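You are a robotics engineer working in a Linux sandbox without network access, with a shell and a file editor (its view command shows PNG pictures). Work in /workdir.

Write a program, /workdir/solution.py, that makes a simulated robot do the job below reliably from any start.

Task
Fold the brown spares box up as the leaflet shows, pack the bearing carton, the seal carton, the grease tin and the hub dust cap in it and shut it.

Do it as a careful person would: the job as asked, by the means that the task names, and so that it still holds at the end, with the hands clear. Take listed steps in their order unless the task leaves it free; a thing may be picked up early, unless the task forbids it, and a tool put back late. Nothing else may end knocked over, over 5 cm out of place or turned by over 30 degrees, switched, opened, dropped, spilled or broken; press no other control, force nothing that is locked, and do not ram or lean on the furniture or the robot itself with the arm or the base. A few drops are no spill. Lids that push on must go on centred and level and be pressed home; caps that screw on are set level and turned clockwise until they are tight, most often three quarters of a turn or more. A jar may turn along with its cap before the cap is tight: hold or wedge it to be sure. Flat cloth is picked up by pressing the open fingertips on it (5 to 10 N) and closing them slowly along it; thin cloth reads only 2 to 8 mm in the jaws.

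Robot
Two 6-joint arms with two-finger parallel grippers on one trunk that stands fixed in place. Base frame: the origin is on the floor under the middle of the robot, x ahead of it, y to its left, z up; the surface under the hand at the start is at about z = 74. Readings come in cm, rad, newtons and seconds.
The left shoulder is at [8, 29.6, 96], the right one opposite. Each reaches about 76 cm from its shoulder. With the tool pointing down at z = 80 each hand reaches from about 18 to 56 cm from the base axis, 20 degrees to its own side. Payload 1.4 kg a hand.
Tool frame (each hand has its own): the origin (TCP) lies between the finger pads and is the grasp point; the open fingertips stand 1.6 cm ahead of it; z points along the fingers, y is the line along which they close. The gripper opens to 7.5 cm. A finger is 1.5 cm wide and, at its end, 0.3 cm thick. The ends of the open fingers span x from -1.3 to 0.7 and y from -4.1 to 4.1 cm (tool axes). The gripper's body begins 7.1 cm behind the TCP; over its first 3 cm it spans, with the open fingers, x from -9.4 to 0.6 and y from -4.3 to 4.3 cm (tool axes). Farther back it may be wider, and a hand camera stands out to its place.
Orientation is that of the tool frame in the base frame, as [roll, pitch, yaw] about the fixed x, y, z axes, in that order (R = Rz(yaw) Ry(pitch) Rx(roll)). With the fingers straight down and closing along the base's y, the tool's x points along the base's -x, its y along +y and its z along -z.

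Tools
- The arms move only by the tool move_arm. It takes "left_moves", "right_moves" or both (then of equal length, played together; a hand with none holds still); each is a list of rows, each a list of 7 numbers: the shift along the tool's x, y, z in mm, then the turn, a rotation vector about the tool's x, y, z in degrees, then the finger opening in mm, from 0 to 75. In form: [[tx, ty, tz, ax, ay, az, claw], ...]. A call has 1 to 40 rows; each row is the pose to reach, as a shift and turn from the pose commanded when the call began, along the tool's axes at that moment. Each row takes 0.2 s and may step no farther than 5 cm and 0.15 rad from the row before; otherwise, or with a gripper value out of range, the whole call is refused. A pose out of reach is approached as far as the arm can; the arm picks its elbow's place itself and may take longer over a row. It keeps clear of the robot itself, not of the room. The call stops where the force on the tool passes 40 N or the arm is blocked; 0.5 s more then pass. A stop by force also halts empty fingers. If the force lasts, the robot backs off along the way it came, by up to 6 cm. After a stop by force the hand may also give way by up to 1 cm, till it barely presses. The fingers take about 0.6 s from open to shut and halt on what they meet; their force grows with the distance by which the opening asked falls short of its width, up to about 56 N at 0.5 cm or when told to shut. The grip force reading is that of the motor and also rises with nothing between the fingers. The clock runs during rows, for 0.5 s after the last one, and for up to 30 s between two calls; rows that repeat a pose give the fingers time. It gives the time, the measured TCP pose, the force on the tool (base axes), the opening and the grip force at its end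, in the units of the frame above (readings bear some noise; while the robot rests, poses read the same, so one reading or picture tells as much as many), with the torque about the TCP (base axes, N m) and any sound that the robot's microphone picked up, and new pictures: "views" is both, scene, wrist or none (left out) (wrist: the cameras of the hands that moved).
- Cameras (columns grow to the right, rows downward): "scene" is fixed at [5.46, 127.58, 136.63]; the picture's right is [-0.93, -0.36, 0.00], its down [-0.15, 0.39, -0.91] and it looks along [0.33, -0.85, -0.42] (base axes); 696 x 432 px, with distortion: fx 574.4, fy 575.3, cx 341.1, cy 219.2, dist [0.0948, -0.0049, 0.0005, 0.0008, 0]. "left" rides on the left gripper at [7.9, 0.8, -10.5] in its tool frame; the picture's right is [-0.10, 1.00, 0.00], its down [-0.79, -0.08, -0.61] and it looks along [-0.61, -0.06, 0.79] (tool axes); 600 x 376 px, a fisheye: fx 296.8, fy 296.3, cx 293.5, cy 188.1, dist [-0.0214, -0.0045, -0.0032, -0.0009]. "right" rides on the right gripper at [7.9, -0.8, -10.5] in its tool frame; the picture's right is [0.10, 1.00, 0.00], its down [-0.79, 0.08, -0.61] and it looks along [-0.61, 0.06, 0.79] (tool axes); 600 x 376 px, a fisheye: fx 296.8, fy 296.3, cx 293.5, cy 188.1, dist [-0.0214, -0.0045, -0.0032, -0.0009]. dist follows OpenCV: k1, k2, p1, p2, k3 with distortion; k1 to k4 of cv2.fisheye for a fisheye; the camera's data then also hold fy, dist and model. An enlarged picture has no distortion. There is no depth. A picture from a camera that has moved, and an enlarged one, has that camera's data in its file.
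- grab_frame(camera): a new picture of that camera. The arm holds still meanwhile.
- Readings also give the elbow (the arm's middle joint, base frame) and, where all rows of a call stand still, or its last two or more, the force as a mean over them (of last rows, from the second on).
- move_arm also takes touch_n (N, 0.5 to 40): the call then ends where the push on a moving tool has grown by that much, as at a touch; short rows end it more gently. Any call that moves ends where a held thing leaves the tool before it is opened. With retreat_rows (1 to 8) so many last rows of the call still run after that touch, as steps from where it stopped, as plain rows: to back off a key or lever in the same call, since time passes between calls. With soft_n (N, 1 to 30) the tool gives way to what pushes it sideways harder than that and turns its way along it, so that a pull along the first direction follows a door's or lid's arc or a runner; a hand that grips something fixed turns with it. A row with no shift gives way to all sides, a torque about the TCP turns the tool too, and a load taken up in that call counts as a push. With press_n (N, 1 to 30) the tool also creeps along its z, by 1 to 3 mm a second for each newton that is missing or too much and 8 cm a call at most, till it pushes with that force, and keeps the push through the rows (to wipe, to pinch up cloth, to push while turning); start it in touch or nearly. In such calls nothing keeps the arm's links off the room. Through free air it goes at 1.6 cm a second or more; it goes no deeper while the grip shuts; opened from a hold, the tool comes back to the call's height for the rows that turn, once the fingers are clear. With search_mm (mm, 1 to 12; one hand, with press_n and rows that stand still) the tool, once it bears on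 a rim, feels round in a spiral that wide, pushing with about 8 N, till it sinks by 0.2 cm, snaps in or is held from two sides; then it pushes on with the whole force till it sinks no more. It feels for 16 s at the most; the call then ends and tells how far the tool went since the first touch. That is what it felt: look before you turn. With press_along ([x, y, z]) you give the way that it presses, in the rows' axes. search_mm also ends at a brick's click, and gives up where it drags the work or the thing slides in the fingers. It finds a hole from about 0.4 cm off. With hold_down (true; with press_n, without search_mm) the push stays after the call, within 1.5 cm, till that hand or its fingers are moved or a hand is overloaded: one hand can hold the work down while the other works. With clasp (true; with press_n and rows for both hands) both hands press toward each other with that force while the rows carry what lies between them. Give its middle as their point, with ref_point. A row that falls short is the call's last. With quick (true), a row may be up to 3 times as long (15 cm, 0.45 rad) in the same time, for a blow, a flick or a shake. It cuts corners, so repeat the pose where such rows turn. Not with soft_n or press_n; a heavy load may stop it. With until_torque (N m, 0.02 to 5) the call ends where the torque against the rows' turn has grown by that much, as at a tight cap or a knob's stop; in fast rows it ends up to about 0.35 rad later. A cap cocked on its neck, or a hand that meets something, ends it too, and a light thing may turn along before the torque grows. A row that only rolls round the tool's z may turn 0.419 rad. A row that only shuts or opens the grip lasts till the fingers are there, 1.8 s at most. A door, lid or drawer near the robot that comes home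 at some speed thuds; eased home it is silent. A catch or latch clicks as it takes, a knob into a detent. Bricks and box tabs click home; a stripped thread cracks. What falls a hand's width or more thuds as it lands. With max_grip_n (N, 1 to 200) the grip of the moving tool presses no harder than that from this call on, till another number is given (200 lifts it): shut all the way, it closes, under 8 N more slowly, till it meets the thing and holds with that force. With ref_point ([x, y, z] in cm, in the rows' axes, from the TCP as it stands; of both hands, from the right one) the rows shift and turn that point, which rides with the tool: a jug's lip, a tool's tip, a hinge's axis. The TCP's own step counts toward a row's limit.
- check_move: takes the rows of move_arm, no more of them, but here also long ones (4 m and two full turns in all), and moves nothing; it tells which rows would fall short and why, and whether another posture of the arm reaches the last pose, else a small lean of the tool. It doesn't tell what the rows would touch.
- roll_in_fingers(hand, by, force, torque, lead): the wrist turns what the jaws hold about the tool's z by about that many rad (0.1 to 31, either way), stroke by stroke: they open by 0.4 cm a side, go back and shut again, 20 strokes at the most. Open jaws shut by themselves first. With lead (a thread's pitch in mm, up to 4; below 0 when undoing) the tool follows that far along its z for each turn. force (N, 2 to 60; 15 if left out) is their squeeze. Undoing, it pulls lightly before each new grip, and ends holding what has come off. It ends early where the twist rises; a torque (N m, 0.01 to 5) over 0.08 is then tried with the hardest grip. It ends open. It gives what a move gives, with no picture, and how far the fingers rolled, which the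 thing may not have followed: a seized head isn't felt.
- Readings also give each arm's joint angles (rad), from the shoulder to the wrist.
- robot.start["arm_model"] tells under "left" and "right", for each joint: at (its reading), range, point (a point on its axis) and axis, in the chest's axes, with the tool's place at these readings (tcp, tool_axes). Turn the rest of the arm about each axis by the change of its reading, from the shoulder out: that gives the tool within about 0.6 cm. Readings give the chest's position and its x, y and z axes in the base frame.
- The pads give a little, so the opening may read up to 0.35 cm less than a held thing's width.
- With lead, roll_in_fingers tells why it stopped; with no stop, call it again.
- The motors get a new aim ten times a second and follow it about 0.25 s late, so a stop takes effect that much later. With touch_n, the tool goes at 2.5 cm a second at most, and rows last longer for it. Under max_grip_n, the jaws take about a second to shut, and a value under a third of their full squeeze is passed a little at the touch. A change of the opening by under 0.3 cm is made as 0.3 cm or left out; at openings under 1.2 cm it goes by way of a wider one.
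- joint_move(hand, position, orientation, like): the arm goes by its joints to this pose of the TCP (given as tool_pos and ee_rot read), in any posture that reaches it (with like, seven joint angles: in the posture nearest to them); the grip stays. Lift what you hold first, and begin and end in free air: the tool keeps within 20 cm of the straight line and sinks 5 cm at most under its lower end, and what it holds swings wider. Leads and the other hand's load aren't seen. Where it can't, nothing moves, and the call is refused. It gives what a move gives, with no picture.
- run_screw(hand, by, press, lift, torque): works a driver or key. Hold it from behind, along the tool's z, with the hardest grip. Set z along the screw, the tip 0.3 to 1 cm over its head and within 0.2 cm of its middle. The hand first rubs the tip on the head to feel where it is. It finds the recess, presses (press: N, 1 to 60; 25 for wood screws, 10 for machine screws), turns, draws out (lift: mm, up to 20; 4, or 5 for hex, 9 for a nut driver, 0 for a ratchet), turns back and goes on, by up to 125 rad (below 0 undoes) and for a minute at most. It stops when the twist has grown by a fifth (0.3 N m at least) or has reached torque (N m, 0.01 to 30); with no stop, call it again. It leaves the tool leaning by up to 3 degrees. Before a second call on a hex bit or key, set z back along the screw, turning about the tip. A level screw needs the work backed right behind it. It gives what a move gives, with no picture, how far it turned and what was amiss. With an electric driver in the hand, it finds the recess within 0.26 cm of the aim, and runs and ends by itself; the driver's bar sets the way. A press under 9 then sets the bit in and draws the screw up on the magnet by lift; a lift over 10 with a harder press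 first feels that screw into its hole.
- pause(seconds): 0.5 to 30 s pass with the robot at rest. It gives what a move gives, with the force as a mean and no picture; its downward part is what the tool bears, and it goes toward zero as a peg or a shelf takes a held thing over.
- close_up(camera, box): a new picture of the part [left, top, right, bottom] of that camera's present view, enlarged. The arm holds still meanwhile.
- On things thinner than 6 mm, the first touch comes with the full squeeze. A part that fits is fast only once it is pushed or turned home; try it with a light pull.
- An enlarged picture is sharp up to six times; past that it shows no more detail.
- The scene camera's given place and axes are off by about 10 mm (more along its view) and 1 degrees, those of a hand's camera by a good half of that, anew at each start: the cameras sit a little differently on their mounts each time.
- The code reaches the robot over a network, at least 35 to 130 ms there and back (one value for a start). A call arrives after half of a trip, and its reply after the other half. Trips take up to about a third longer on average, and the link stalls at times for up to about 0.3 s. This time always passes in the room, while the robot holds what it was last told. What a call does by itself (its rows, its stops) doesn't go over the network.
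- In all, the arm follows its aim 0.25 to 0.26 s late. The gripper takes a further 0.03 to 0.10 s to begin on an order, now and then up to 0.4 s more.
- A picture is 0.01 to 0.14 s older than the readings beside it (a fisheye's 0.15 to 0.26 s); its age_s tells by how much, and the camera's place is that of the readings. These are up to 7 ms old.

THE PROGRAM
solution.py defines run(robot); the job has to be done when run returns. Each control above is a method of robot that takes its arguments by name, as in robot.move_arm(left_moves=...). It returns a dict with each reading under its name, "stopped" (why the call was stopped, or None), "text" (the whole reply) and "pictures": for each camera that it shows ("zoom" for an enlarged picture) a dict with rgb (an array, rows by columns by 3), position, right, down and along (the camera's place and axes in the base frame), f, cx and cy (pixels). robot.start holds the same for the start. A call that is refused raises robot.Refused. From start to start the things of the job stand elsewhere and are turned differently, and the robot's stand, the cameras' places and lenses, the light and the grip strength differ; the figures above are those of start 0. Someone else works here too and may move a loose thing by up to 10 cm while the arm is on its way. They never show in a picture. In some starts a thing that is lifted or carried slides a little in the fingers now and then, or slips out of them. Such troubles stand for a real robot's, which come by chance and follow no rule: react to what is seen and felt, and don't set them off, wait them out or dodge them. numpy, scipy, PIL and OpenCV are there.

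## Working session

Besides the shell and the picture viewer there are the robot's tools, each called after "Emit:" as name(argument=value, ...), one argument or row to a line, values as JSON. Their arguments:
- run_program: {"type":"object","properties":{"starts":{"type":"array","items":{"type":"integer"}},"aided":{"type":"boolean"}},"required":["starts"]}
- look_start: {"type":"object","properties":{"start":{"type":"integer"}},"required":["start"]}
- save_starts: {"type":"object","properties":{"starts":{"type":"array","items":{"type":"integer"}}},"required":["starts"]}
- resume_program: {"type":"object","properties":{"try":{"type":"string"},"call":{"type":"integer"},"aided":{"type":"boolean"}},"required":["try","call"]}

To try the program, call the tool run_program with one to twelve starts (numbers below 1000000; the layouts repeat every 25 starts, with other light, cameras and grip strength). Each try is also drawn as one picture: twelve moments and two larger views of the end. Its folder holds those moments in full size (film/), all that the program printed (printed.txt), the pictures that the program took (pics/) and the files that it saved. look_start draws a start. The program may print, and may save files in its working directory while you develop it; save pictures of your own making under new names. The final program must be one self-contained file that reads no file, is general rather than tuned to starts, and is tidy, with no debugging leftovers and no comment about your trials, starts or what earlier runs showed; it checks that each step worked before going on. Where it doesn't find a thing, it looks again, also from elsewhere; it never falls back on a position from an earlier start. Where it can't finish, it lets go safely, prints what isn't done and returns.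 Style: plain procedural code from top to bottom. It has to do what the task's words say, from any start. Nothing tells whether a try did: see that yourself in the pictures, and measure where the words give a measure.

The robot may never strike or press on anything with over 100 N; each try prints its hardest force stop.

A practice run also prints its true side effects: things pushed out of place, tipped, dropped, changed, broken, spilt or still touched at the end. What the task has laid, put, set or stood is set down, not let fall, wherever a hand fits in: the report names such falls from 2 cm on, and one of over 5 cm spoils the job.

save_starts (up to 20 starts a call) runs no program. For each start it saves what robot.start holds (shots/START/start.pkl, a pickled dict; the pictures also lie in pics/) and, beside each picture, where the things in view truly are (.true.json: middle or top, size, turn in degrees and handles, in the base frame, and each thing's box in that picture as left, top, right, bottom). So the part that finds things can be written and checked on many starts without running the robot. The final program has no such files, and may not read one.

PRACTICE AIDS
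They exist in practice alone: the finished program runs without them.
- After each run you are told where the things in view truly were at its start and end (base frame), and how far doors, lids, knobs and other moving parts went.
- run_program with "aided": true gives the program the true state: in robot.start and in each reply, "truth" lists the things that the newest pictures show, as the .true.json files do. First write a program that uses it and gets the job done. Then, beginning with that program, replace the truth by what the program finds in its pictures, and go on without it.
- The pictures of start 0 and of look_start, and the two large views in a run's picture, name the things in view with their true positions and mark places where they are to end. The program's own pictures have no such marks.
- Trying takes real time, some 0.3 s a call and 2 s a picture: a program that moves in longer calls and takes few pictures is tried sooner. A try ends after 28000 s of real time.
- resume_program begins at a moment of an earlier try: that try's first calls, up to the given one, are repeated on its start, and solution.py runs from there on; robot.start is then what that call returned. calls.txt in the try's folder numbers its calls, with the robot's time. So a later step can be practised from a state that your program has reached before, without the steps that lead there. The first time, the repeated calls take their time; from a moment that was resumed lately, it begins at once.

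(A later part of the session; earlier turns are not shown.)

```bash
cd /workdir; cat src/b_see.py dev/dbg.py; cat dev/build.sh dev/dry dev/o dev/z dev/zc
```

```text
# ---------------------------------------------------------------- the box as hinged panels

def box_panels():
    """Each panel's parent, the middle of its crease, the way out from the crease, its length and its corners, all flat."""
    def both(half):
        return half + [(-x, y) for x, y in half[::-1]]

    rows = [("floor", None, (0, 0), Y, both([(8.65, -9.15), (8.65, 9.15)])),
            ("front wall", "floor", (0, -9.15), -Y, both([(8.8, -14.47), (8.8, -9.15)])),
            ("wall top", "front wall", (0, -14.47), -Y, both([(8.36, -15.13), (8.8, -14.47)])),
            ("inner wall", "wall top", (0, -15.13), -Y, both([(3.0, -20.24), (3.2, -20.54), (6.33, -20.54), (6.53, -20.24),
                                                              (8.09, -20.24), (8.36, -15.13)])),
            ("back wall", "floor", (0, 9.15), Y, both([(8.63, 9.15), (8.63, 14.46)])),
            ("lid", "back wall", (0, 14.46), Y, both([(8.24, 14.46), (8.24, 31.75)])),
            ("lid flap", "lid", (0, 31.75), Y, both([(7.77, 31.75), (6.57, 36.3)]))]
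    for side, s in (("right", 1), ("left", -1)):
        ear = [(9, 8.82), (13.77, 8.82), (13.77, 12.83), (12.77, 14.8), (9, 14.8)]
        wing = [(8.17, 15.14), (9, 15.34), (10, 15.93), (10.9, 16.97), (12.7, 20.13), (12.7, 29.43), (8.17, 31.02)]
        for name, parent, crease, out, corners in [
                ("side", "floor", (8.65, 0), X, [(8.65, -8.82), (13.95, -8.82), (13.95, 8.82), (8.65, 8.82)]),
                ("front ear", side + " side", (11.4, -8.82), -Y, [(x, -y) for x, y in ear[::-1]]),
                ("back ear", side + " side", (11.4, 8.82), Y, ear), ("lid wing", "lid", (8.17, 24.8), X, wing)]:
            rows.append((f"{side} {name}", parent, (s * crease[0], crease[1]), out * [s, 1, 1],
                         [(s * x, y) for x, y in corners[::s]]))
    panels = {}
    for name, parent, crease, out, corners in rows:
        crease, corners = np.r_[crease, 0.15], np.c_[corners, np.full(len(corners), 0.15)]
        length = {"wall top": 5.77, "inner wall": 5.11}.get(name, np.max((corners - crease) @ out))
        panels[name] = dict(parent=parent, crease=crease, out=out, length=length, corners=corners)
    return panels


PANELS = box_panels()
BOX = dict(angles=dict.fromkeys(PANELS, 0.0))


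def box_frame():
    return on_table(*BOX["place"])


def panel_frames(angles):
    """What carries each panel from its flat place to its folded place, in the box frame."""
    frames = {None: np.eye(4)}
    for name, panel in PANELS.items():
        rotation = about(np.cross(panel["out"], Z), angles[name])
        frames[name] = frames[panel["parent"]] @ pose(panel["crease"] - rotation @ panel["crease"], rotation)
    return frames


# ---------------------------------------------------------------- cameras

def camera_pose(picture):
    u, _, v = np.linalg.svd(np.array([picture["right"], picture["down"], picture["along"]], float).T)
    return pose(picture["position"], u @ v)


def project(picture, camera, points):
    local = (np.asarray(points, float) - camera[:3, 3]) @ camera[:3, :3]
    k = picture.get("dist")
    if picture.get("model") == "fisheye":
        radius = np.hypot(local[..., 0], local[..., 1]) + 1e-9
        angle = np.arctan2(radius, local[..., 2])
        a = np.minimum(angle, 1.1) ** 2
        x, y = (local[..., i] * angle * (1 + a * (k[0] + a * (k[1] + a * (k[2] + a * k[3])))) / radius for i in (0, 1))
    else:
        x, y = (local[..., i] / np.maximum(local[..., 2], 1e-3) for i in (0, 1))
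        if k is not None and len(k):
            a = np.minimum(x * x + y * y, 2)
            gain = 1 + a * (k[0] + a * (k[1] + a * k[4]))
            x, y = x * gain + 2 * k[2] * x * y + k[3] * (a + 2 * x * x), y * gain + k[2] * (a + 2 * y * y) + 2 * k[3] * x * y
    return np.stack([picture["f"] * x + picture["cx"], picture.get("fy", picture["f"]) * y + picture["cy"]], -1)


def camera_now(name):
    return STATE["scene"] if name == "scene" else tool_now(name) @ ARM[name]["mount"]


def snap(name):
    """A new picture, with the camera's best known pose."""
    picture = call("grab_frame", camera=name)["pictures"][name]
    return dict(picture, name=name, camera=camera_now(name))


def enlarge(name, points):
    """An enlarged picture of the part of a camera's view that holds the points."""
    whole = STATE["robot"].start["pictures"][name]
    height, width = whole["rgb"].shape[:2]
    pixels = project(whole, camera_now(name), points)
    low = np.clip(pixels.min(0), 0, [width - 40, height - 40])
    high = np.clip(pixels.max(0), low + 40, [width, height])
    picture = call("close_up", camera=name, box=[*map(int, low), *map(int, high)])["pictures"]["zoom"]
    return dict(picture, name=name, camera=camera_now(name))


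def top_view(picture, xs, ys, z):
    """The picture as laid on the level plane at height z, indexed by x and y; black where it doesn't reach."""
    grid = np.stack([*np.meshgrid(xs, ys, indexing="ij"), np.full((len(xs), len(ys)), z)], -1)
    pixels = project(picture, picture["camera"], grid).astype(np.float32)
    return cv2.remap(picture["rgb"], pixels[..., 0], pixels[..., 1], cv2.INTER_LINEAR)


def card_and_table(rgb):
    r, g, b = np.moveaxis(rgb.astype(np.float32), -1, 0)
    card = (r > 1.18 * b) & (g > 1.06 * b) & (r > 1.04 * g) & (r < 1.6 * g) & (r > 50)
    return card, (b > 1.12 * r) & (b > 40)


# ---------------------------------------------------------------- the flat blank and the calibration of the arms

HALF_OUTLINE = np.array([
    (0, -20.24), (3.0, -20.24), (3.2, -20.54), (6.33, -20.54), (6.53, -20.24), (8.09, -20.24), (8.36, -15.13),
    (8.8, -14.6), (9, -14.8), (12.77, -14.8), (13.77, -12.83), (13.77, -8.82), (13.95, -8.82), (13.95, 8.82),
    (13.77, 8.82), (13.77, 12.83), (12.77, 14.8), (9, 14.8), (9, 15.34), (10, 15.93), (10.9, 16.97), (12.7, 20.13),
    (12.7, 29.43), (8.25, 31.02), (8.24, 31.75), (7.77, 31.75), (6.57, 36.3), (0, 36.3)])
OUTLINE = np.vstack([HALF_OUTLINE, HALF_OUTLINE[::-1] * [-1, 1]])


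def outline_samples():
    points, normals = [], []
    for a, b in zip(OUTLINE, OUTLINE[1:]):
        for distance in np.arange(0.4, np.linalg.norm(b - a) - 0.3, 0.5):
            along = unit(b - a)
            x, y = a + distance * along
            if not (8.9 < abs(x) < 10.5 and 14 < y < 17):
                points.append([x, y, 0.3])
                normals.append([along[1], -along[0], 0])
    return np.array(points), np.array(normals)


def outline_edges(picture, camera, reach):
    """Where the card meets the table, within reach pixels of the outline; camera is in the box frame."""
    warmth = gaussian_filter(picture["rgb"][..., 0].astype(np.float32) - picture["rgb"][..., 2], 0.7)
    points, normals = outline_samples()
    points[np.sum((camera[:3, 3] - points) * normals, 1) > 0, 2] = 0.17
    pixels = project(picture, camera, points)
    along = project(picture, camera, points + 0.05 * np.cross(Z, normals)) - pixels
    across = along[:, ::-1] * [1, -1] / (np.linalg.norm(along, axis=1)[:, None] + 1e-9)
    across *= np.sign(np.sum((project(picture, camera, points + 0.05 * normals) - pixels) * across, 1))[:, None]
    offsets = np.arange(-reach - 3, reach + 3.01, 0.5)
    scan = pixels[:, None] + across[:, None] * offsets[:, None]
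    value = map_coordinates(warmth, [scan[..., 1], scan[..., 0]], order=1, cval=np.nan)
    drop = np.nan_to_num(np.where((value[:, :-12] > 15) & (value[:, 12:] < -10), value[:, 4:-8] - value[:, 8:-4], 0))
    best = np.clip(drop.argmax(1), 1, drop.shape[1] - 2)
    before, peak, after = (drop[np.arange(len(best)), best + i] for i in (-1, 0, 1))
    found = (peak > 18) & (peak >= before) & (peak >= after)
    offset = offsets[best + 6] + 0.25 * (before - after) / np.minimum(before - 2 * peak + after, -1e-6)
    return points[found], (pixels + across * offset[:, None])[found], across[found]


def fit_camera(picture, guess, reaches=(40, 30, 20, 10, 5, 3, 2)):
    """The camera's pose in the box frame from the flat blank's outline, its covariance and the edges that fit."""
    six = np.zeros(6)
    for reach in reaches:
        points, pixels, across = outline_edges(picture, guess @ nudge(six), reach)

        def misses(six):
            return np.r_[np.sum((project(picture, guess @ nudge(six), points) - pixels) * across, 1),
                         0.2 * six[:3], 4 * six[3:]]

        fit = least_squares(misses, six, loss="cauchy", f_scale=max(reach / 5, 0.5))
        six = fit.x
    return guess @ nudge(six), 0.6 * np.linalg.inv(fit.jac.T @ fit.jac), int(np.sum(np.abs(fit.fun[:-6]) < 0.8))


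def search_blank(picture):
    """The camera's pose in the box frame, with no guess of where the blank lies, and the edges that fit."""
    xs, ys = np.arange(-15, 110, 0.8), np.arange(-85, 85, 0.8)
    card, table = card_and_table(top_view(picture, xs, ys, TABLE + 0.3))
    seen = card.astype(np.float32) - table
    hits = []
    for yaw in range(0, 360, 4):
        shape = np.zeros((91, 91), np.uint8)
        corners = (OUTLINE - [0, 8]) @ about(Z, yaw)[:2, :2].T / 0.8 + 45
        cv2.fillPoly(shape, [np.round(corners[:, ::-1]).astype(np.int32)], 1)
        score = cv2.matchTemplate(seen, 2 * shape.astype(np.float32) - cv2.dilate(shape, np.ones((9, 9))), cv2.TM_CCORR)
        i, j = np.unravel_index(score.argmax(), score.shape)
        hits.append((score.max(), yaw, on_table(xs[i + 45], ys[j + 45], yaw) @ pose(-8 * Y)))
    best = max(hits, key=lambda hit: hit[0])
    turned = max((hit for hit in hits if abs(wrap(hit[1] - best[1])) > 150), key=lambda hit: hit[0])
    fits = [fit_camera(picture, inverse(hit[2]) @ picture["camera"]) for hit in (best, turned)]
    return max(fits, key=lambda fit: fit[2])


def find_fingertips(hand):
    """Correct the camera's place on the hand by where the open fingertips show against the card."""
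    mount, half = ARM[hand]["mount"], opening(hand) / 2 + 0.156
    tips = np.array([[0.55, -half, 1.43], [0.55, half, 1.43]])
    picture = enlarge(hand, carry(tool_now(hand), [tip + [dx, dy, 0] for tip in tips for dx in (-3, 3) for dy in (-2, 2)]))
    red = gaussian_filter(picture["rgb"][..., 0].astype(np.float32), 1.0)
    scale, seen = picture["f"] / 14, []
    card = card_and_table(cv2.blur(picture["rgb"], (5, 5)))[0]
    _, labels = cv2.connectedComponents(cv2.morphologyEx((~card).astype(np.uint8), cv2.MORPH_OPEN, np.ones((7, 7))))
    for column, row in project(picture, mount, tips):
        left, top = max(int(column - 2.2 * scale), 0), max(int(row - 2.2 * scale), 0)
        part = labels[top:int(row + 2.2 * scale), left:int(column + 2.2 * scale)]
        rows, columns = np.nonzero(part == np.bincount(part[-1], minlength=2)[1:].argmax() + 1)
        if len(rows) < 200 or rows.min() < 0.4 * scale:
            return False
        left, top = left + int(columns[rows.argmin()] - 0.4 * scale), top + int(rows.min() - 0.3 * scale)
        part = red[top:top + int(0.9 * scale), max(left, 0):left + int(0.9 * scale)]
        dark, bright = np.percentile(part, 5), np.median(part[:int(0.2 * scale)])
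        rows, columns = np.nonzero(part < (dark + bright) / 2)
        if bright < 1.4 * dark or left < 0 or rows.min() < 2:
            return False
        end = rows < rows.min() + 0.2 * scale
        seen.append([left + columns[end].mean(), top + rows[end].mean()])
    fit = least_squares(lambda six: np.r_[(project(picture, mount @ nudge(six), tips) - seen).ravel() / 0.5,
                                          six[:3] / 0.8, six[3:] / 0.008], np.zeros(6))
    if fit.cost < 15:
        ARM[hand]["mount"] = mount @ nudge(fit.x)
        for view in STATE["views"]:
            view["age"] = 0
        adjust()
    return fit.cost < 15


def adjust():
    """Fit the errors of both arms and the blank's places to all views of the flat blank."""
    views, places = STATE["views"], STATE["places"]
    size = np.r_[ERROR_SIZE, ERROR_SIZE, np.tile([30.0, 30.0, 60.0], len(places))]
    values = np.r_[ARM["left"]["errors"], ARM["right"]["errors"], np.ravel(places)]
    mean = np.r_[np.zeros(60), np.ravel(places)]

    def miss(view, values):
        hand, first = view["hand"], 30 * HANDS.index(view["hand"])
        camera = true_tool(hand, view["q"], view["lean"], values[first:first + 30]) @ ARM[hand]["mount"]
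        off = inverse(on_table(*values[60:].reshape(-1, 3)[view["place"]]) @ view["camera"]) @ camera
        return view["weight"] @ np.r_[off[:3, 3], turn_vector(off[:3, :3])]

    for _ in range(3):
        normal, pull = np.diag(size ** -2), (mean - values) / size ** 2
        for view in views:
            first, now = 30 * HANDS.index(view["hand"]), miss(view, values)
            if "slope" not in view or view["age"] < 6:
                view["slope"] = np.zeros((6, 33))
                view["free"] = np.r_[first:first + 30, 60 + 3 * view["place"] + np.arange(3)]
                for k, index in enumerate(view["free"]):
                    view["slope"][:, k] = (miss(view, values + 1e-5 * (np.arange(len(values)) == index)) - now) / 1e-5
            view["age"] += 1
            view["miss"] = np.linalg.norm(now)
            trust = 1 / (1 + (view["miss"] / 5) ** 2) if view["age"] > 2 else 1
            normal[np.ix_(view["free"], view["free"])] += trust * view["slope"].T @ view["slope"]
            pull[view["free"]] -= trust * view["slope"].T @ now
        values = values + np.linalg.solve(normal, pull)
    ARM["left"]["errors"], ARM["right"]["errors"] = values[:30], values[30:60]
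    places[:] = values[60:].reshape(-1, 3).tolist()
    BOX["place"] = np.array(places[-1])
    for hand in HANDS:
        ARM[hand]["aim"] = true_tool(hand, ARM[hand]["q"], 0)


def sight_blank(hand):
    """Add a view of the flat blank to the calibration. A blank that has moved gets a new place."""
    picture, places = snap(hand), STATE["places"]
    known = sum(view["hand"] == hand for view in STATE["views"])
    camera, spread, edges = fit_camera(picture, inverse(box_frame()) @ picture["camera"]) if places else (None, None, 0)
    if edges < 110:
        camera, spread, edges = max((camera, spread, edges), search_blank(picture), key=lambda fit: fit[2])
    if edges < 70:
        return False
    frame = picture["camera"] @ inverse(camera)
    if not places or STATE["blank moved"] or (known >= 3 and gap(frame, box_frame())[0] > 2.0):
        places.append([frame[0, 3], frame[1, 3], np.degrees(np.arctan2(frame[1, 0], frame[0, 0]))])
        STATE["blank moved"] = False
    spread = spread + np.diag(np.r_[[0.05] * 3, [0.0015] * 3] ** 2)
    STATE["views"].append(dict(hand=hand, q=read_joints(hand), lean=read_lean(hand), camera=camera, age=0,
                               place=len(places) - 1, weight=np.linalg.cholesky(np.linalg.inv(spread)).T))
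    adjust()
    return True




def hand_pose(hand, tip, lean_out=0.0, lean_side=0.0, roll=0.0):
    """Fingertips at a point, turned in degrees from pointing down with the camera toward the shoulder."""
    swing = np.degrees(np.arctan2(tip[1] - 30 * SIDE[hand], tip[0] - 6))
    return pose(tip, about(Z, swing) @ about(Y, -lean_out) @ about(X, lean_side) @ about(Z, roll) @ DOWN) @ pose(-1.6 * Z)


def rest_pose(hand):
    return hand_pose(hand, [30, 36 * SIDE[hand], 98])


def learn_friction(hand):
    arm = ARM[hand]
    lag = (joint_angles(hand, arm["command"]) - read_joints(hand)) * arm["lean"]
    arm["lags"].append(np.where(np.abs(arm["lean"]) == 1, lag, arm["friction"]))
    arm["friction"] = np.clip(0.92 * np.median(arm["lags"], 0), 0.002, 0.04)


def calibrate():
    """Look at the flat blank from several postures of each arm, and at the fingertips."""
    STATE.update({"views": [], "places": [], "blank moved": False})
    STATE["scene"] = camera_pose(STATE["robot"].start["pictures"]["scene"])
    for hand in HANDS:
        ARM[hand]["mount"] = inverse(read_tool(hand)) @ camera_pose(STATE["robot"].start["pictures"][hand])
        ARM[hand]["lags"] = [ARM[hand]["friction"]]
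    swing({hand: rest_pose(hand) for hand in HANDS}, dict(left=75, right=75))
    postures = [((32, 10, 99), 0, 0, 35), ((36, 2, 90), 10, 0, 0), ((42, 12, 88), 15, 20, 75),
                ((40, -4, 87), 25, -20, -60), ((30, 4, 86), 0, -25, 20), ((44, 4, 88), 35, 25, -20),
                ((40, 14, 86), 5, -15, -70), ((36, -6, 88), 20, 10, 85)]
    for hand in HANDS:
        s = SIDE[hand]
        for (x, y, z), lean_out, lean_side, roll in postures:
            swing({hand: hand_pose(hand, [x, y * s, z], lean_out, lean_side * s, roll * s)}, rest=2)
            learn_friction(hand)
            sight_blank(hand)
        if sum(view["hand"] == hand for view in STATE["views"]) < 5:
            raise Failed("the flat box was not found")
        for y in (1, 23, 4, 20):
            spot = carry(box_frame(), y * Y)
            away = spot - [6, 30 * s, TABLE]
            lean_out = np.clip(3 * (np.linalg.norm(away) - 42), 0, 45)
            tip = spot + 5 * (np.cos(np.radians(lean_out + 30)) * Z - np.sin(np.radians(lean_out + 30)) * unit(away))
            goal = hand_pose(hand, tip + 1.5 * Z, lean_out)
            if slack(solve(hand, goal)) > 0.03:
                swing({hand: raised(goal, 4)})
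                go({hand: [goal]}, rest=2)
                found = find_fingertips(hand)
                sight_blank(hand)
                go({hand: [raised(goal, 5)]})
                if found:
                    break
        else:
            raise Failed(f"the {hand} fingertips were not seen")
        swing({hand: rest_pose(hand)})

# ---- development hooks
import pickle, time
LOG=[]
_call=call
def call(name,**a):
    r=_call(name,**a)
    STATE['n']=STATE.get('n',0)+1
    for l in r.get('text','').splitlines():
        if any(k in l.lower() for k in ('sound','heard','click','thud')): print('  ~',STATE['n'],l[:120])
    LOG.append(dict(n=STATE['n'],name=name,args=a,r=r,aim={h:ARM[h]['aim'] for h in HANDS},cmd={h:ARM[h]['command'] for h in HANDS},tool={h:tool_now(h) for h in HANDS},cams={c:camera_now(c) for c in ('scene',)+HANDS} if 'mount' in ARM['right'] else None,box=pickle.loads(pickle.dumps(BOX))))
    return r
def _state():
    return dict(ARM=ARM,BOX=BOX,STATE={k:v for k,v in STATE.items() if k!='robot'},pictures=STATE['robot'].start['pictures'])
def mark(name):
    pickle.dump(_state(),open(f'mark_{name}.pkl','wb')); print('MARK',name,'call',STATE['n'],'t',STATE['reading']['time_s'])
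def restore(robot,run,name):
    d=pickle.load(open(f'/workdir/runs/{run}/mark_{name}.pkl','rb'))
    ARM.update(d['ARM']); BOX.update(d['BOX']); STATE.update(d['STATE']); STATE['robot']=robot
    robot.start['pictures']=d['pictures']; BOX.setdefault('angles',dict.fromkeys(PANELS,0.0))
    for h in HANDS: ARM[h].setdefault('push',np.zeros(3)); ARM[h].setdefault('touch',1.6*Z)
def save(): pickle.dump(dict(log=LOG,start=STATE['robot'].start,**_state()),open('log.pkl','wb'))
SHORT={'right front ear':'RFe','left front ear':'LFe','right back ear':'RBe','left back ear':'LBe','right side':'R','left side':'L','front wall':'F','wall top':'top','inner wall':'inn','back wall':'B','lid':'lid','lid flap':'flap','left lid wing':'Lw','right lid wing':'Rw'}
def truth_line(r):
    t=r.get('truth') or []
    if isinstance(t,dict): t=t['things']
    o=[]
    for x in t:
        if x['name']=='brown spares box': o.insert(0,f"box {x['centre'][0]},{x['centre'][1]},{x['yaw']:.0f}"+(f" tilt {x['tilt']}" if x['tilt'] else ''))
        elif x['name'][17:] in SHORT and abs(x['now'])>1.5: o.append(f"{SHORT[x['name'][17:]]}={x['now']:.0f}")
    return ' '.join(o)
def tell(label='',who=HANDS,cam='scene'):
    r=call('grab_frame',camera=cam); R=STATE['reading']
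    F=inverse(box_frame()); f=lambda v:np.round(v,1).tolist()
    def one(h):
        q=read_joints(h); tau=STIFFNESS*(joint_angles(h,ARM[h]['command'])-q); w=np.array([1/.5,1/1.4,1/.9,1/.12,1/.09,1/.09])
        force=np.linalg.lstsq(leverage(h,q,ARM[h]['touch'])*w[:,None],tau*w,rcond=None)[0]
        T=F@tool_now(h)
        g=lambda v,n:' '.join(f'{x:.{n}f}' for x in v)
        return f"{h[0]} tip({g(carry(T,ARM[h]['touch']),2)}) rot({g(np.degrees(turn_vector(T[:3,:3]@(F@ARM[h]['aim'])[:3,:3].T)),0)}) F({g(F[:3,:3]@force,0)}) o{R[h+'_opening']} g{R[h+'_finger_force']:.0f}"
    STATE['truth']=r.get('truth')
    print(f"[{STATE['n']}] {label}: {truth_line(r)} |",*[one(h) for h in HANDS if h in who and tool_now(h)[2,3]<92])
    return r

def adopt(gauge=(0.8,-0.1)):
    """take place and angles from the last truth"""
    if DRY: return
    t=STATE['truth']; t=t['things'] if isinstance(t,dict) else t
    for x in t:
        if x['name']=='brown spares box': BOX['place']=np.array([x['centre'][0]+gauge[0],x['centre'][1]+gauge[1],x['yaw']])
        elif x['name'][17:] in PANELS: BOX['angles'][x['name'][17:]]=x['now']
import builtins
_out=open('out.txt','w')
def print(*a,**k):
    builtins.print(*a,file=_out,flush=True)
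_play=play
def play(tracks,**o):
    ok=_play(tracks,**o)
    if not ok and STATE.get('strict',True): raise Failed('cut short')
    return ok
def peek(hand,at,r=2.0):
    """zoom round a box-frame point"""
    return enlarge(hand,carry(box_frame(),[np.add(at,[a,b,c]) for a in(-r,r) for b in(-r,r) for c in (-r/2,r/2)]))
import os,sys
sys.path.insert(0,'/workdir/dev')
import coll
DRY=os.environ.get('DRY')
def audit(tracks):
    n=max(map(len,tracks.values())); worst={}
    def note(k,v):
        if v<worst.get(k[0],(1e9,))[0]: worst[k[0]]=(round(float(v),2),k[1])
    for i in range(0,n):
        c={}
        for h in HANDS:
            q,g=(tracks[h][min(i,len(tracks[h])-1)][:2] if h in tracks else (ARM[h]['q'],ARM[h]['grip']))
            c[h]=a=coll.capsules(globals(),h,q,g/10)
            if h in tracks:
                m=np.minimum(q-JOINT_RANGE[:,0],JOINT_RANGE[:,1]-q); note(('slack',f'{h[0]} J{m.argmin()+1} row{i}/{n}'),m.min())
                d=coll.platform(a); note(('body',f'{h[0]} {coll.NAMES[a[3][d.argmin()]]} row{i}/{n}'),d.min())
                w=true_tool(h,q,0)@inverse(chain(h,q)[0]); d=np.minimum(carry(w,a[0])[:,2],carry(w,a[1])[:,2])-a[2]-TABLE; d[a[3]==0]=99
                note(('table',f'{h[0]} {coll.NAMES[a[3][d.argmin()]]} row{i}/{n}'),d.min())
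        d=coll.arm_arm(c['left'],c['right']); a,b=np.unravel_index(d.argmin(),d.shape)
        note(('arms',f"{coll.NAMES[c['left'][3][a]]}-{coll.NAMES[c['right'][3][b]]} row{i}/{n}"),d.min())
    bad={k:v for k,v in worst.items() if v[0]<dict(slack=0.08,body=3,table=0.5,arms=3)[k]}
    if bad:
        f=sys._getframe(1); where=[]
        while f:
            if f.f_code.co_name not in('play','go','swing','<module>','audit') and 'solution' in f.f_code.co_filename: where.append(f'{f.f_code.co_name}:{f.f_lineno}')
            f=f.f_back
        print('  ! '+' '.join(where[:2]),bad)
_play2=play
def play(tracks,**o):
    if DRY: audit(tracks)
    return _play2(tracks,**o)
if DRY:
    print=builtins.print
    def call(name,**a):
        R=dict(STATE['reading'],stopped=None,text='')
        for h in HANDS:
            T=chain(h,ARM[h]['q'])[0]
            R.update({h+'_tool_pos':T[:3,3],h+'_ee_rot':Rotation.from_matrix(T[:3,:3]).as_euler('xyz'),h+'_opening':ARM[h]['grip']/10})
        R['time_s']=R['time_s']+0.6+0.2*len(a.get('left_moves') or a.get('right_moves') or [])
        STATE['reading']=R; return R
    tell=peek=snap=mark=save=sight_blank=lambda *a,**k:None
def look(label='',who=''):
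    tell(label,who); adopt()
def show(w): print('  way',w['hand'],w['toward'].astype(int).tolist(),w['lean'],w['shift'],round(w['margin'],1))
def lift(name):
    w=way_to_pinch(name,BOX['place']); print(name); show(w)
    pinch_up(name,w); BOX['angles'][name]=17; look('lifted')
def bend(name,most):
    w=way_to_bend(name,BOX['place'],most); print(name); show(w)
    grip_and_bend(name,w,most); let_spring(name,w,most); look('bent')
#!/bin/bash
# build.sh exp.py  -> solution.py with dev hooks ; build.sh final -> clean
cd /workdir
if [ "$1" = final ]; then cat src/*.py | grep -v "# dev$" > solution.py; else cat src/*.py dev/dbg.py "$1" > solution.py; fi
python3 -m py_compile solution.py && cat src/*.py > dev/sol.py
#!/bin/bash
# dev/dry exp.py : build and dry-run
cd /workdir; dev/build.sh $1 && cd /tmp && DRY=1 python3 -c "
import runpy,types
g=runpy.run_path('/workdir/solution.py'); g['run'](types.SimpleNamespace(start={})); print('dry end t',round(g['run'].__globals__['STATE']['reading']['time_s']))" 2>&1 | uniq | grep -v 'end of its reach' | cut -c1-230 | tail -${2:-25}
#!/bin/bash
for d in $(ls -dt /workdir/runs/* | head -${1:-1} | tac); do echo $d; cut -c1-${W:-300} $d/out.txt; done
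#!/usr/bin/env python3
# dev/z [cols] [scale] [first] [last] [kind]: montage of pictures of the last run
import sys,glob,os,pickle,numpy as np,cv2
sys.path.insert(0,'/workdir/dev')
a=sys.argv[1:]+[None]*6
d=max(glob.glob('/workdir/runs/*'),key=os.path.getmtime) if not a[5] else glob.glob('/workdir/runs/'+a[5]+'*')[0]
L=pickle.load(open(d+'/log.pkl','rb'))['log']
cols=int(a[0] or 4); W=int(a[1] or 400); kind=a[4] or 'zoom'
ims=[]
for e in L:
    if not(int(a[2] or 0)<=e['n']<=int(a[3] or 9999)): continue
    for k,p in (e['r'].get('pictures') or {}).items():
        if k in kind.split(','):
            im=p['rgb']; s=min(W/im.shape[1],W*.75/im.shape[0]); im=cv2.resize(im,None,fx=s,fy=s,interpolation=cv2.INTER_AREA)
            im=np.ascontiguousarray(im); cv2.putText(im,str(e['n']),(3,14),0,0.5,(255,255,0),1); ims.append(im)
h=max(i.shape[0] for i in ims); w=max(i.shape[1] for i in ims); rows=(len(ims)+cols-1)//cols
o=np.zeros((h*rows,w*cols,3),np.uint8)
for k,i in enumerate(ims): o[h*(k//cols):h*(k//cols)+i.shape[0],w*(k%cols):w*(k%cols)+i.shape[1]]=i
cv2.imwrite('/tmp/a.png',o[...,::-1]); print(len(ims),o.shape)
#!/usr/bin/env python3
# dev/zc cols first last [halfwidth cm] [x y z box frame] : crops of scene pictures round the box, last run
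import sys,glob,os,pickle,numpy as np,cv2
sys.path.insert(0,'/workdir/dev')
from sol import *
a=sys.argv[1:]
d=max(glob.glob('/workdir/runs/*'),key=os.path.getmtime)
L=pickle.load(open(d+'/log.pkl','rb'))['log']
cols=int(a[0]); r=float(a[3]) if len(a)>3 else 20; at=[float(v) for v in a[4:7]] if len(a)>4 else [0,0,4]
ims=[]; W=1320//cols
for e in L:
    if not(int(a[1])<=e['n']<=int(a[2])): continue
    p=(e['r'].get('pictures') or {}).get('scene')
    if p is None: continue
    P=carry(on_table(*e['box']['place']),at); C=e['cams']['scene']
    u,v=project(p,C,P); s=p['f']*r/np.linalg.norm(P-C[:3,3])
    k=W/(2*s); M=np.array([[k,0,W/2-k*u],[0,k,W*.375-k*v]])
    im=cv2.warpAffine(p['rgb'],M,(W,int(W*.75)),flags=cv2.INTER_CUBIC); cv2.putText(im,str(e['n']),(3,14),0,0.5,(255,255,0),1); ims.append(im)
h,w=ims[0].shape[:2]; rows=(len(ims)+cols-1)//cols
o=np.zeros((h*rows,w*cols,3),np.uint8)
for k,i in enumerate(ims): o[h*(k//cols):h*(k//cols)+h,w*(k%cols):w*(k%cols)+w]=i
cv2.imwrite('/tmp/a.png',o[...,::-1]); print(len(ims),o.shape)
```

```bash
cd /workdir; cat dev/e5.py dev/e6.py dev/e8.py dev/e9.py; ls runs | tail -5; tail -25 solution.py
```

```text
def front_grip(way,front,total,soft):
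    frame=panel_frames({**BOX['angles'],'front wall':front,'wall top':0,'inner wall':0,soft:total-front})['inner wall']
    return astride(way,carry(frame,[0,-18.24,0.15]),total-90)
def raise_front(way,soft,begin,total=104,most=88):
    hand=way['hand']; inward=box_frame()[:3,1]
    hold_down(OTHER[hand],(1.5,2.5,0.3),22,slant(-Y,30),X); tell('held',OTHER[hand])
    for a,b,push in ((0,30,4*Z),(30,most,4*inward+4*Z)):
        go({hand:[(front_grip(way,f,begin+(total-begin)*f/most,soft),0,push) for f in np.linspace(a,b,7)[1:]]},speed=6,rest=1); tell(f'F{b}')
    tool=front_grip(way,55,112,soft)
    go({hand:[(front_grip(way,f,112+(total-112)*(f-55)/(most-55),soft),0,0*Z) for f in np.linspace(most,55,4)[1:]]+[(tool,45),tool,backed(tool,4.5)]}); look('let')
def roll_over(way):
    hand=way['hand']; inward=box_frame()[:3,1]
    def at(u,z,tilt,width,push=0,down=0):
        return astride(way,np.array([0,u-9.15,z]),tilt,inner_tip(way,width)*[1,-1,1]),10*width,push*inward-down*Z
    ARM[hand]['touch']=1.6*Z
    go({hand:[at(-6,14,-15,4.2),at(-11,9,-45,4.2),at(-10,3.0,-50,4.2),at(-6,3.0,-50,4.2,1,1),at(-3,3.0,-50,4.2,3,2)]}); tell('p2',hand)
    go({hand:[at(-0.3,3.3,-50,4.2,3,3)]},speed=5); tell('p3',hand)
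    go({hand:[at(-0.3,3.3,-44,4.2,3,3),at(-0.3,3.3,-28,3.1,3,3)]},speed=4); tell('p4',hand)
    go({hand:[at(-0.3,3.3,-13,2.2,3,2),at(-0.3,3.0,0,1.6,3,0)]},speed=3); tell('p5',hand)
    go({hand:[at(-0.3,1.5,0,1.6,3,0)]},speed=3); tell('p6',hand); peek(OTHER[hand],(5,-8.5,1.5),3)
    tool=at(-0.3,1.5,0,0.96)[0]
    go({hand:[(tool,0,2*inward)]},speed=3,rest=4,max_grip_n=25); tell('pinch25',hand); peek(OTHER[hand],(5,-8.5,1.5),3)
    go({hand:[(tool,0,-20*Z)]},speed=3,rest=3,max_grip_n=200); tell('pinch+down',hand); peek(OTHER[hand],(5,-8.5,1.5),3)
    mark('b')
    go({hand:[(tool,0,0*Z),(tool,20)]},speed=3,rest=2); tell('open20',hand); peek(OTHER[hand],(5,-8.5,1.5),3)
def run(robot):
    restore(robot,'038_start8','c'); STATE['strict']=False
    try:
        name='inner wall'
        w=dict(hand='left',out=-Y,toward=-X,lean=0,shift=0)
        grip_and_bend(name,w,120)
        go({'left':[(face_grip(name,w,a),0,0*Z) for a in (110,100)]}); look('100')
        raise_front(w,name,100)
        mark('a')
        roll_over(w)
    except Failed as e: print('FAILED',e)
    finally: save()
def roll_over(way):
    hand=way['hand']; inward=box_frame()[:3,1]
    def at(u,z,tilt,width,push=0,down=0,lean=0):
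        return astride(dict(way,lean=lean),np.array([0,u-9.15,z]),tilt,inner_tip(way,width)*[1,-1,1]),10*width,push*inward-down*Z
    def arc(theta,front=85,d=3.2,z=3.0,push=0,down=0):
        f,t=np.radians([front,theta])
        corner=np.array([-5.98*np.cos(f),0.15+5.98*np.sin(f)])
        a=corner+d*np.array([-np.cos(t),np.sin(t)])+0.31*np.array([np.sin(t),np.cos(t)])
        b=np.array([-0.31-(z-0.15)/np.tan(f),z]); v=a-b
        return at(*b,-np.degrees(np.arctan2(v[1],v[0])),np.linalg.norm(v)-0.32,push,down)
    ARM[hand]['touch']=1.6*Z
    go({hand:[at(-6,14,-15,5),at(-11,9,-45,5),at(-10,3.2,-52,5),at(-6,3.2,-52,5,1,0),at(-3,3.2,-52,5,1,1)]})
    go({hand:[arc(160,push=1,down=2)]+[arc(t,down=5+(t>190)*3) for t in (170,180,190,200,210,220)]},speed=4,rest=2); tell('220',hand)
    go({hand:[at(-0.4,2.7,-5,2.2,1,8)]},speed=3,rest=1); tell('p5',hand)
    tool=at(-0.3,2.6,0,0.96)[0]
    go({hand:[(tool,0,-8*Z)]},speed=3,rest=4,max_grip_n=200); tell('pinch',hand)
    mark('b')
    tool=at(-0.3,1.2,0,0.96,0,0,-18)[0]
    go({hand:[(at(-0.3,1.5,0,0.96,0,0,-12)[0],0,-4*Z)]},speed=4,rest=1,max_grip_n=12); tell('l12',hand)
    ARM[hand]['touch']=np.array([-8.5,0,-6.1])
    for down in (8,16,22,26):
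        go({hand:[(tool,0,-down*Z)]},speed=3,rest=2); tell(down,hand)
    peek(OTHER[hand],(5,-8.5,1.5),3)
    mark('c')
    go({hand:[(tool,0,0*Z)]},speed=5,rest=2); tell('unload',hand)
    go({hand:[at(-0.8,1.5,0,2.0,0,0,-15)]},speed=3,rest=2); tell('open20',hand); peek(OTHER[hand],(5,-8.5,1.5),3)
def run(robot):
    restore(robot,'044_start8','a'); STATE['strict']=False
    try:
        roll_over(dict(hand='left',out=-Y,toward=-X,lean=0,shift=-4))
    except Failed as e: print('FAILED',e)
    finally: save()
def front_grip(way,front,total,soft):
    frame=panel_frames({**BOX['angles'],'front wall':front,'wall top':0,'inner wall':0,soft:total-front})['inner wall']
    return astride(way,carry(frame,[0,-18.24,0.15]),total-90)
def raise_front(way,soft,begin,total=104,most=88):
    hand=way['hand']; inward=box_frame()[:3,1]
    hold_down(OTHER[hand],(1.5,2.5,0.3),22,slant(-Y,30),X); tell('held',OTHER[hand])
    for a,b,push in ((0,30,4*Z),(30,most,4*inward+4*Z)):
        go({hand:[(front_grip(way,f,begin+(total-begin)*f/most,soft),0,push) for f in np.linspace(a,b,7)[1:]]},speed=6,rest=1); tell(f'F{b}')
    tool=front_grip(way,55,112,soft)
    go({hand:[(front_grip(way,f,112+(total-112)*(f-55)/(most-55),soft),0,0*Z) for f in np.linspace(most,55,4)[1:]]+[(tool,45),tool,backed(tool,4.5)]}); look('let')
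def roll_over(way):
    hand=way['hand']; inward=box_frame()[:3,1]
    def at(u,z,tilt,width,push=0,down=0):
        return astride(way,np.array([0,u-9.15,z]),tilt,inner_tip(way,width)*[1,-1,1]),10*width,push*inward-down*Z
    def arc(theta,front=83,d=3.0,z=3.2,push=0,down=0):
        f,t=np.radians([front,theta])
        corner=np.array([-5.98*np.cos(f),0.15+5.98*np.sin(f)])
        a=corner+d*np.array([-np.cos(t),np.sin(t)])+0.31*np.array([np.sin(t),np.cos(t)])
        b=np.array([-0.31-(z-0.15)/np.tan(f),z]); v=a-b
        return at(*b,-np.degrees(np.arctan2(v[1],v[0])),np.linalg.norm(v)-0.32,push,down)
    ARM[hand]['touch']=1.6*Z
    go({hand:[at(-6,14,-15,5),at(-11,9,-45,5),at(-10,3.2,-52,5),at(-6,3.2,-52,5,1,0),at(-3,3.2,-52,5,1,1)]}); tell('p2',hand)
    go({hand:[arc(160,push=1,down=2)]},speed=5); tell('160',hand)
    for t in (180,200,220,240):
        go({hand:[arc(t-10,down=4),arc(t,down=4 if t<230 else 2)]},speed=4); tell(t,hand)
    go({hand:[at(-0.4,3.0,0,1.7,1,0)]},speed=3); tell('p5',hand)
    mark('b')
    go({hand:[at(-0.3,1.5,0,1.7,1,0)]},speed=3); tell('p6',hand); peek(OTHER[hand],(5,-8.5,1.5),3)
    tool=at(-0.3,1.5,0,0.96)[0]
    go({hand:[(tool,0,2*inward)]},speed=3,rest=4,max_grip_n=25); tell('pinch25',hand); peek(OTHER[hand],(5,-8.5,1.5),3)
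    go({hand:[(tool,0,-20*Z)]},speed=3,rest=3,max_grip_n=200); tell('pinch+down',hand); peek(OTHER[hand],(5,-8.5,1.5),3)
    mark('c')
    go({hand:[(tool,0,0*Z),(tool,20)]},speed=3,rest=2); tell('open20',hand); peek(OTHER[hand],(5,-8.5,1.5),3)
def home_way(hand): return box_frame()[:3,:3].T@(np.array([6,30*SIDE[hand],74])-box_frame()[:3,3])
def run(robot):
    restore(robot,'043_start8','a'); STATE['strict']=False
    try:
        lift('wall top')
        move_box(np.array([40,4.5,168]),['right side','left side']); look('E')
        for hand,at,ears in (('left',(0,29,0.3),('right back ear','right front ear','left front ear')),('right',(0,-11,0.3),('left back ear',))):
            swing({hand:rest_pose(hand)})
            hold_down(OTHER[hand],at,10,slant(-np.sign(at[1])*Y,20),home_way(OTHER[hand])-at)
            for name in ears:
                turn_ear(name,hand,152); look(name)
            let_go(OTHER[hand])
        swing({h:rest_pose(h) for h in HANDS}); look('rest')
        mark('e')
        name='inner wall'
        w=dict(hand='left',out=-Y,toward=-X,lean=0,shift=0)
        grip_and_bend(name,w,120)
        go({'left':[(face_grip(name,w,a),0,0*Z) for a in (110,100)]}); look('100')
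        raise_front(w,name,100)
        mark('a')
        roll_over(w)
    except Failed as e: print('FAILED',e)
    finally: save()
def run(robot):
    restore(robot,'046_start8','b'); STATE['strict']=False
    way=dict(hand='left',out=-Y,toward=-X,lean=0,shift=-4); hand='left'
    def at(u,z,tilt,width,lean=0):
        return astride(dict(way,lean=lean),np.array([0,u-9.15,z]),tilt,inner_tip(way,width)*[1,-1,1])
    try:
        tool=at(-0.3,1.3,0,0.96,-18)
        go({hand:[(at(-0.3,1.8,0,0.96,-10),13,-3*Z)]},speed=4,rest=1)
        ARM[hand]['touch']=np.array([-8.5,0,-6.1])
        go({hand:[(tool,13,-8*Z),(tool,13,-18*Z),(tool,13,-25*Z)]},speed=3,rest=2); tell('ajar',hand)
        for g in (8.8,13,8.8,13,7.5,13):
            go({hand:[(tool,g)]},speed=30,rest=5); tell(g,hand)
        peek(OTHER[hand],(5,-8.5,1.5),3)
        mark('c')
        go({hand:[(tool,13,0*Z)]},speed=5,rest=2); tell('unload',hand)
        go({hand:[(at(-0.8,1.8,0,2.0,-15),20)]},speed=3,rest=2); tell('open20',hand); peek(OTHER[hand],(5,-8.5,1.5),3)
    except Failed as e: print('FAILED',e)
    finally: save()
043_start8
044_start8
045_start8
046_start8
047_start8
    w=way_to_pinch(name,BOX['place']); print(name); show(w)
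    pinch_up(name,w); BOX['angles'][name]=17; look('lifted')
def bend(name,most):
    w=way_to_bend(name,BOX['place'],most); print(name); show(w)
    grip_and_bend(name,w,most); let_spring(name,w,most); look('bent')
def hard(name,most,seconds):
    w=way_to_bend(name,BOX['place'],most); print(name); show(w)
    grip_and_bend(name,w,most); crease_hard(name,w,most,seconds); let_spring(name,w,most); look('bent')
def run(robot):
    restore(robot,'047_start8','c'); STATE['strict']=False
    try:
        tool=ARM['left']['aim']
        go({'left':[(tool,13,0*Z),(tool,30),raised(tool,8)]}); ARM['left']['touch']=1.6*Z
        let_go('right'); swing({h:rest_pose(h) for h in HANDS})
        BOX['angles'].update({'front wall':90,'wall top':86,'inner wall':94,'left front ear':90,'right front ear':90}); look('front')
        mark('f')
        move_box(np.array([26,19,222]),['right side','left side']); look('W')
        for name in ('left lid wing','right lid wing'):
            lift(name); hard(name,150,4)
        mark('w')
        lift('lid flap')
        swing({h:rest_pose(h) for h in HANDS})
        mark('a')
    except Failed as e: print('FAILED',e)
    finally: save()
```

Emit:
resume_program(
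  try="047_start8",
  call=261,
  aided=true,
)

```text
start 8: the program ran to its end; ended at 647 s after 84 calls; force stops 0; side effects: kit box roll is still touched; picture: runs/048_start8/film.png
truly, at the start (base frame, cm): brown spares box middle [44.7, 5.0, 74.1], turned 176.0 degrees; bearing carton middle [57.9, 33.8, 75.0], turned -130.0 degrees; brown spares box inside top [44.7, 4.8, 74.3], turned 176.0 degrees; seal carton middle [35.3, 32.0, 74.9], turned -110.0 degrees; grease tin middle [41.4, -41.4, 75.1], turned 3.0 degrees; hub dust cap middle [50.4, -45.9, 75.1], turned -155.0 degrees; brown spares box right back ear middle [32.5, -5.9, 74.1], turned to 0.0 degrees (shut 90.0, open 0.0); brown spares box right lid wing middle [32.7, -17.7, 74.1], turned to 0.0 degrees (shut 90.0, open 0.0); brown spares box back wall middle [43.8, -6.8, 74.1], turned to -0.0 degrees (shut 90.0, open 0.0); brown spares box lid middle [43.0, -18.1, 74.1], turned to 0.0 degrees (shut 90.0, open 0.0); brown spares box right side middle [33.4, 5.8, 74.1], turned to 0.0 degrees (shut 90.0, open 0.0); brown spares box lid flap middle [42.2, -28.9, 74.1], turned to 0.0 degrees (shut 90.0, open 0.0); brown spares box left lid wing middle [53.2, -19.2, 74.1], turned to 0.0 degrees (shut 90.0, open 0.0); brown spares box left back ear middle [55.1, -7.6, 74.1], turned to 0.0 degrees (shut 90.0, open 0.0); brown spares box right front ear middle [34.3, 17.5, 74.1], turned to -0.0 degrees (shut 90.0, open 0.0); brown spares box left side middle [56.0, 4.1, 74.1], turned to 0.0 degrees (shut 90.0, open 0.0)
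truly, at the end (base frame, cm): brown spares box middle [28.3, 18.0, 74.1], turned -135.0 degrees; bearing carton middle [57.9, 33.8, 75.0], turned -130.0 degrees; brown spares box inside top [28.4, 17.9, 74.3], turned -135.0 degrees; seal carton middle [35.3, 32.0, 74.9], turned -110.0 degrees; grease tin middle [41.4, -41.4, 75.1], turned 3.0 degrees; hub dust cap middle [50.4, -45.9, 75.1], turned -155.0 degrees; brown spares box wall top middle [22.0, 24.3, 79.5], turned to 85.0 degrees (shut 90.0, open 0.0); brown spares box left side middle [34.4, 24.1, 76.8], turned to 91.3 degrees (shut 90.0, open 0.0); brown spares box front wall middle [21.8, 24.6, 76.8], turned to 89.5 degrees (shut 90.0, open 0.0); brown spares box inner wall middle [22.3, 24.0, 76.9], turned to 94.2 degrees (shut 90.0, open 0.0); brown spares box right front ear middle [18.0, 20.3, 76.9], turned to 89.6 degrees (shut 90.0, open 0.0); brown spares box left back ear middle [38.9, 15.4, 76.7], turned to 79.6 degrees (shut 90.0, open 0.0); brown spares box right side middle [22.1, 11.9, 76.8], turned to 89.0 degrees (shut 90.0, open 0.0); brown spares box right back ear middle [30.7, 7.3, 76.8], turned to 79.6 degrees (shut 90.0, open 0.0); brown spares box back wall middle [36.6, 9.6, 74.2], turned to 0.0 degrees (shut 90.0, open 0.0); brown spares box right lid wing middle [39.0, -4.4, 76.2], turned to 90.4 degrees (shut 90.0, open 0.0)
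truly, parts that move: brown spares box right back ear turns from 90 (shut) to 0 (open) degrees: 0 at the start, 0 to 79.9 on the way, 79.6 at the end; brown spares box right lid wing turns from 90 (shut) to 0 (open) degrees: 0 at the start, 0 to 155 on the way, 90.4 at the end; brown spares box back wall turns from 90 (shut) to 0 (open) degrees: -0 at the start, -2.2 to 0.6 on the way, 0 at the end; brown spares box lid turns from 90 (shut) to 0 (open) degrees: 0 at the start, -0.2 to 0.1 on the way, -0 at the end; brown spares box right side turns from 90 (shut) to 0 (open) degrees: 0 at the start, 0 to 89.1 on the way, 89 at the end; brown spares box lid flap turns from 90 (shut) to 0 (open) degrees: 0 at the start, 0 to 47 on the way, 15.2 at the end; brown spares box left lid wing turns from 90 (shut) to 0 (open) degrees: 0 at the start, 0 to 156 on the way, 89.3 at the end; brown spares box left back ear turns from 90 (shut) to 0 (open) degrees: 0 at the start, 0 to 79.8 on the way, 79.6 at the end
```

```bash
cd /workdir; dev/o
```

```text
/workdir/runs/048_start8
[265] front: box 39.0,4.7,166 RFe=90 top=86 F=90 inn=94 R=89 LFe=90 |
MARK f call 265 t 506.8
move {'hand': 'left', 'out': array([-1.,  0.,  0.]), 'toward': array([ 0.,  1., -0.]), 'lean': 30, 'shift': 4, 'margin': 4.4} (array([-8.86870387,  0.        ,  3.44274485]), -3.799999999999997)
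[269] moved: box 28.8,19.1,-137 tilt 5 L=92 LBe=80 LFe=90 B=-2 inn=94 top=85 F=90 RBe=80 R=89 RFe=90 | l tip(5.41 -16.61 4.64) rot(-2 6 1) F(2 1 -3) o0.22 g50
[271] W: box 28.3,18.5,-135 L=91 LFe=90 top=85 inn=94 F=90 LBe=80 RFe=90 R=89 RBe=80 |
left lid wing
  way left [0, 1, 0] 10 -2 4.6
[277] t3: box 28.5,18.6,-135 Lw=6 LBe=80 RBe=80 L=91 R=89 LFe=90 | l tip(-6.67 22.44 0.14) rot(-0 -1 -0) F(6 0 -25) o5.61 g17
[279] t11: box 28.5,18.6,-135 Lw=16 LBe=80 RBe=80 L=91 R=89 LFe=90 | l tip(-6.59 22.44 0.12) rot(-0 -2 -0) F(6 0 -23) o5.54 g18
[281] t20: box 28.5,18.6,-135 Lw=25 LBe=80 RBe=80 L=91 R=89 LFe=90 | l tip(-7.23 22.59 -0.04) rot(0 -0 0) F(6 -0 -20) o4.33 g9
[283] t44: box 28.5,18.6,-135 Lw=47 LBe=80 RBe=80 L=91 R=89 LFe=90 | l tip(-7.89 22.78 0.10) rot(1 -1 0) F(2 0 -17) o4.08 g16
[285] t24: box 28.5,18.6,-135 Lw=28 LBe=80 RBe=80 L=91 R=89 LFe=90 | l tip(-8.26 22.77 0.37) rot(0 1 1) F(0 -1 -18) o4.05 g14
[287] lifted: box 28.4,18.6,-135 Lw=18 LBe=80 RBe=80 L=91 R=89 |
left lid wing
  way left [0, 1, 0] 30 0 1.4
[291] closed: box 28.6,18.6,-136 Lw=25 LBe=80 RBe=80 L=91 R=89 | l tip(-11.31 25.07 1.37) rot(0 -1 1) F(0 2 -7) o1.38 g16
[294] most: box 28.8,18.4,-136 Lw=150 LBe=80 RBe=80 L=91 R=89 inn=94 | l tip(-4.89 25.24 1.73) rot(0 -0 -1) F(-2 1 -5) o0.2 g50
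[296] hard: box 28.8,18.4,-136 Lw=156 LBe=80 RBe=80 L=91 R=89 inn=94 | l tip(-4.50 25.15 0.99) rot(-1 -0 -3) F(3 1 -20) o0.27 g50
[299] bent: box 29.2,18.6,-135 Lw=89 LBe=80 RBe=80 L=91 R=89 LFe=90 |
right lid wing
  way left [0, 1, 0] 10 -2 4.8
[305] t3: box 29.1,18.4,-135 Rw=7 RBe=80 Lw=89 LBe=80 R=89 L=91 RFe=90 | l tip(7.03 22.47 0.13) rot(-1 1 -0) F(-6 0 -26) o5.41 g18
[307] t11: box 29.1,18.4,-135 Rw=16 RBe=80 Lw=89 LBe=80 R=89 L=91 RFe=90 | l tip(6.94 22.44 0.05) rot(-1 1 -0) F(-6 -0 -26) o5.3 g17
[309] t20: box 29.1,18.4,-135 Rw=24 RBe=80 Lw=89 LBe=80 R=89 L=91 RFe=90 | l tip(7.51 22.67 0.02) rot(-1 -1 -0) F(-5 -0 -24) o4.18 g10
[311] t44: box 29.1,18.4,-135 Rw=46 RBe=80 Lw=89 LBe=80 R=89 L=91 RFe=90 | l tip(8.01 22.73 0.15) rot(-0 1 -0) F(-2 -0 -17) o4.06 g18
[313] t24: box 29.1,18.4,-135 Rw=28 RBe=80 Lw=89 LBe=80 R=89 L=91 RFe=90 | l tip(8.31 22.77 0.43) rot(0 -1 -0) F(-0 0 -17) o4.0 g14
[315] lifted: box 29.1,18.5,-135 Rw=19 RBe=80 Lw=89 LBe=80 R=89 L=91 RFe=90 |
right lid wing
  way left [0, 1, 0] 15 -2 1.1
[319] closed: box 29.1,18.4,-135 Rw=24 RBe=80 Lw=89 LBe=80 R=89 L=91 RFe=90 | l tip(11.34 22.96 1.15) rot(-0 0 -1) F(-1 1 -7) o1.45 g19
[322] most: box 28.9,18.3,-134 Rw=150 Lw=89 RBe=80 LBe=80 R=89 L=91 inn=94 | l tip(4.98 22.92 1.80) rot(0 1 1) F(1 -1 -5) o0.2 g50
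[324] hard: box 28.9,18.3,-134 Rw=155 Lw=89 RBe=80 LBe=80 R=89 L=91 inn=94 | l tip(4.67 22.83 1.09) rot(0 1 1) F(-4 -1 -19) o0.26 g50
[327] bent: box 28.3,18.1,-135 Rw=90 RBe=80 Lw=89 LBe=80 R=89 L=91 RFe=90 |
MARK w call 327 t 617.7
lid flap
  way right [-1, 0, 0] 20 0 4.0
[334] t3: box 28.3,18.0,-135 flap=7 Lw=89 Rw=90 top=85 LFe=90 LBe=80 RBe=80 L=91 | r tip(0.57 30.62 0.15) rot(-0 -1 0) F(-0 -7 -26) o5.12 g13
[336] t11: box 28.3,18.0,-135 flap=15 Lw=89 Rw=90 top=85 LFe=90 LBe=80 RBe=80 L=91 | r tip(0.56 30.84 0.07) rot(-1 -1 -0) F(0 -7 -24) o4.57 g12
[338] t20: box 28.3,18.0,-135 flap=23 Lw=89 Rw=90 top=85 LFe=90 LBe=80 RBe=80 L=91 | r tip(0.55 31.34 0.02) rot(-1 -1 -0) F(1 -5 -22) o4.01 g11
[340] t44: box 28.3,18.0,-135 flap=47 Lw=89 Rw=90 LBe=80 RBe=80 top=85 LFe=90 L=91 | r tip(0.25 31.57 0.08) rot(-1 -0 -0) F(0 -1 -18) o4.01 g11
[342] t24: box 28.3,18.0,-135 flap=27 Lw=89 Rw=90 top=85 LFe=90 LBe=80 RBe=80 L=91 | r tip(-0.01 31.69 0.43) rot(0 -0 -0) F(0 -0 -17) o4.01 g10
[344] lifted: box 28.3,18.0,-135 flap=15 Rw=90 Lw=89 top=85 LFe=90 RBe=80 LBe=80 |
MARK a call 345 t 646.9
```

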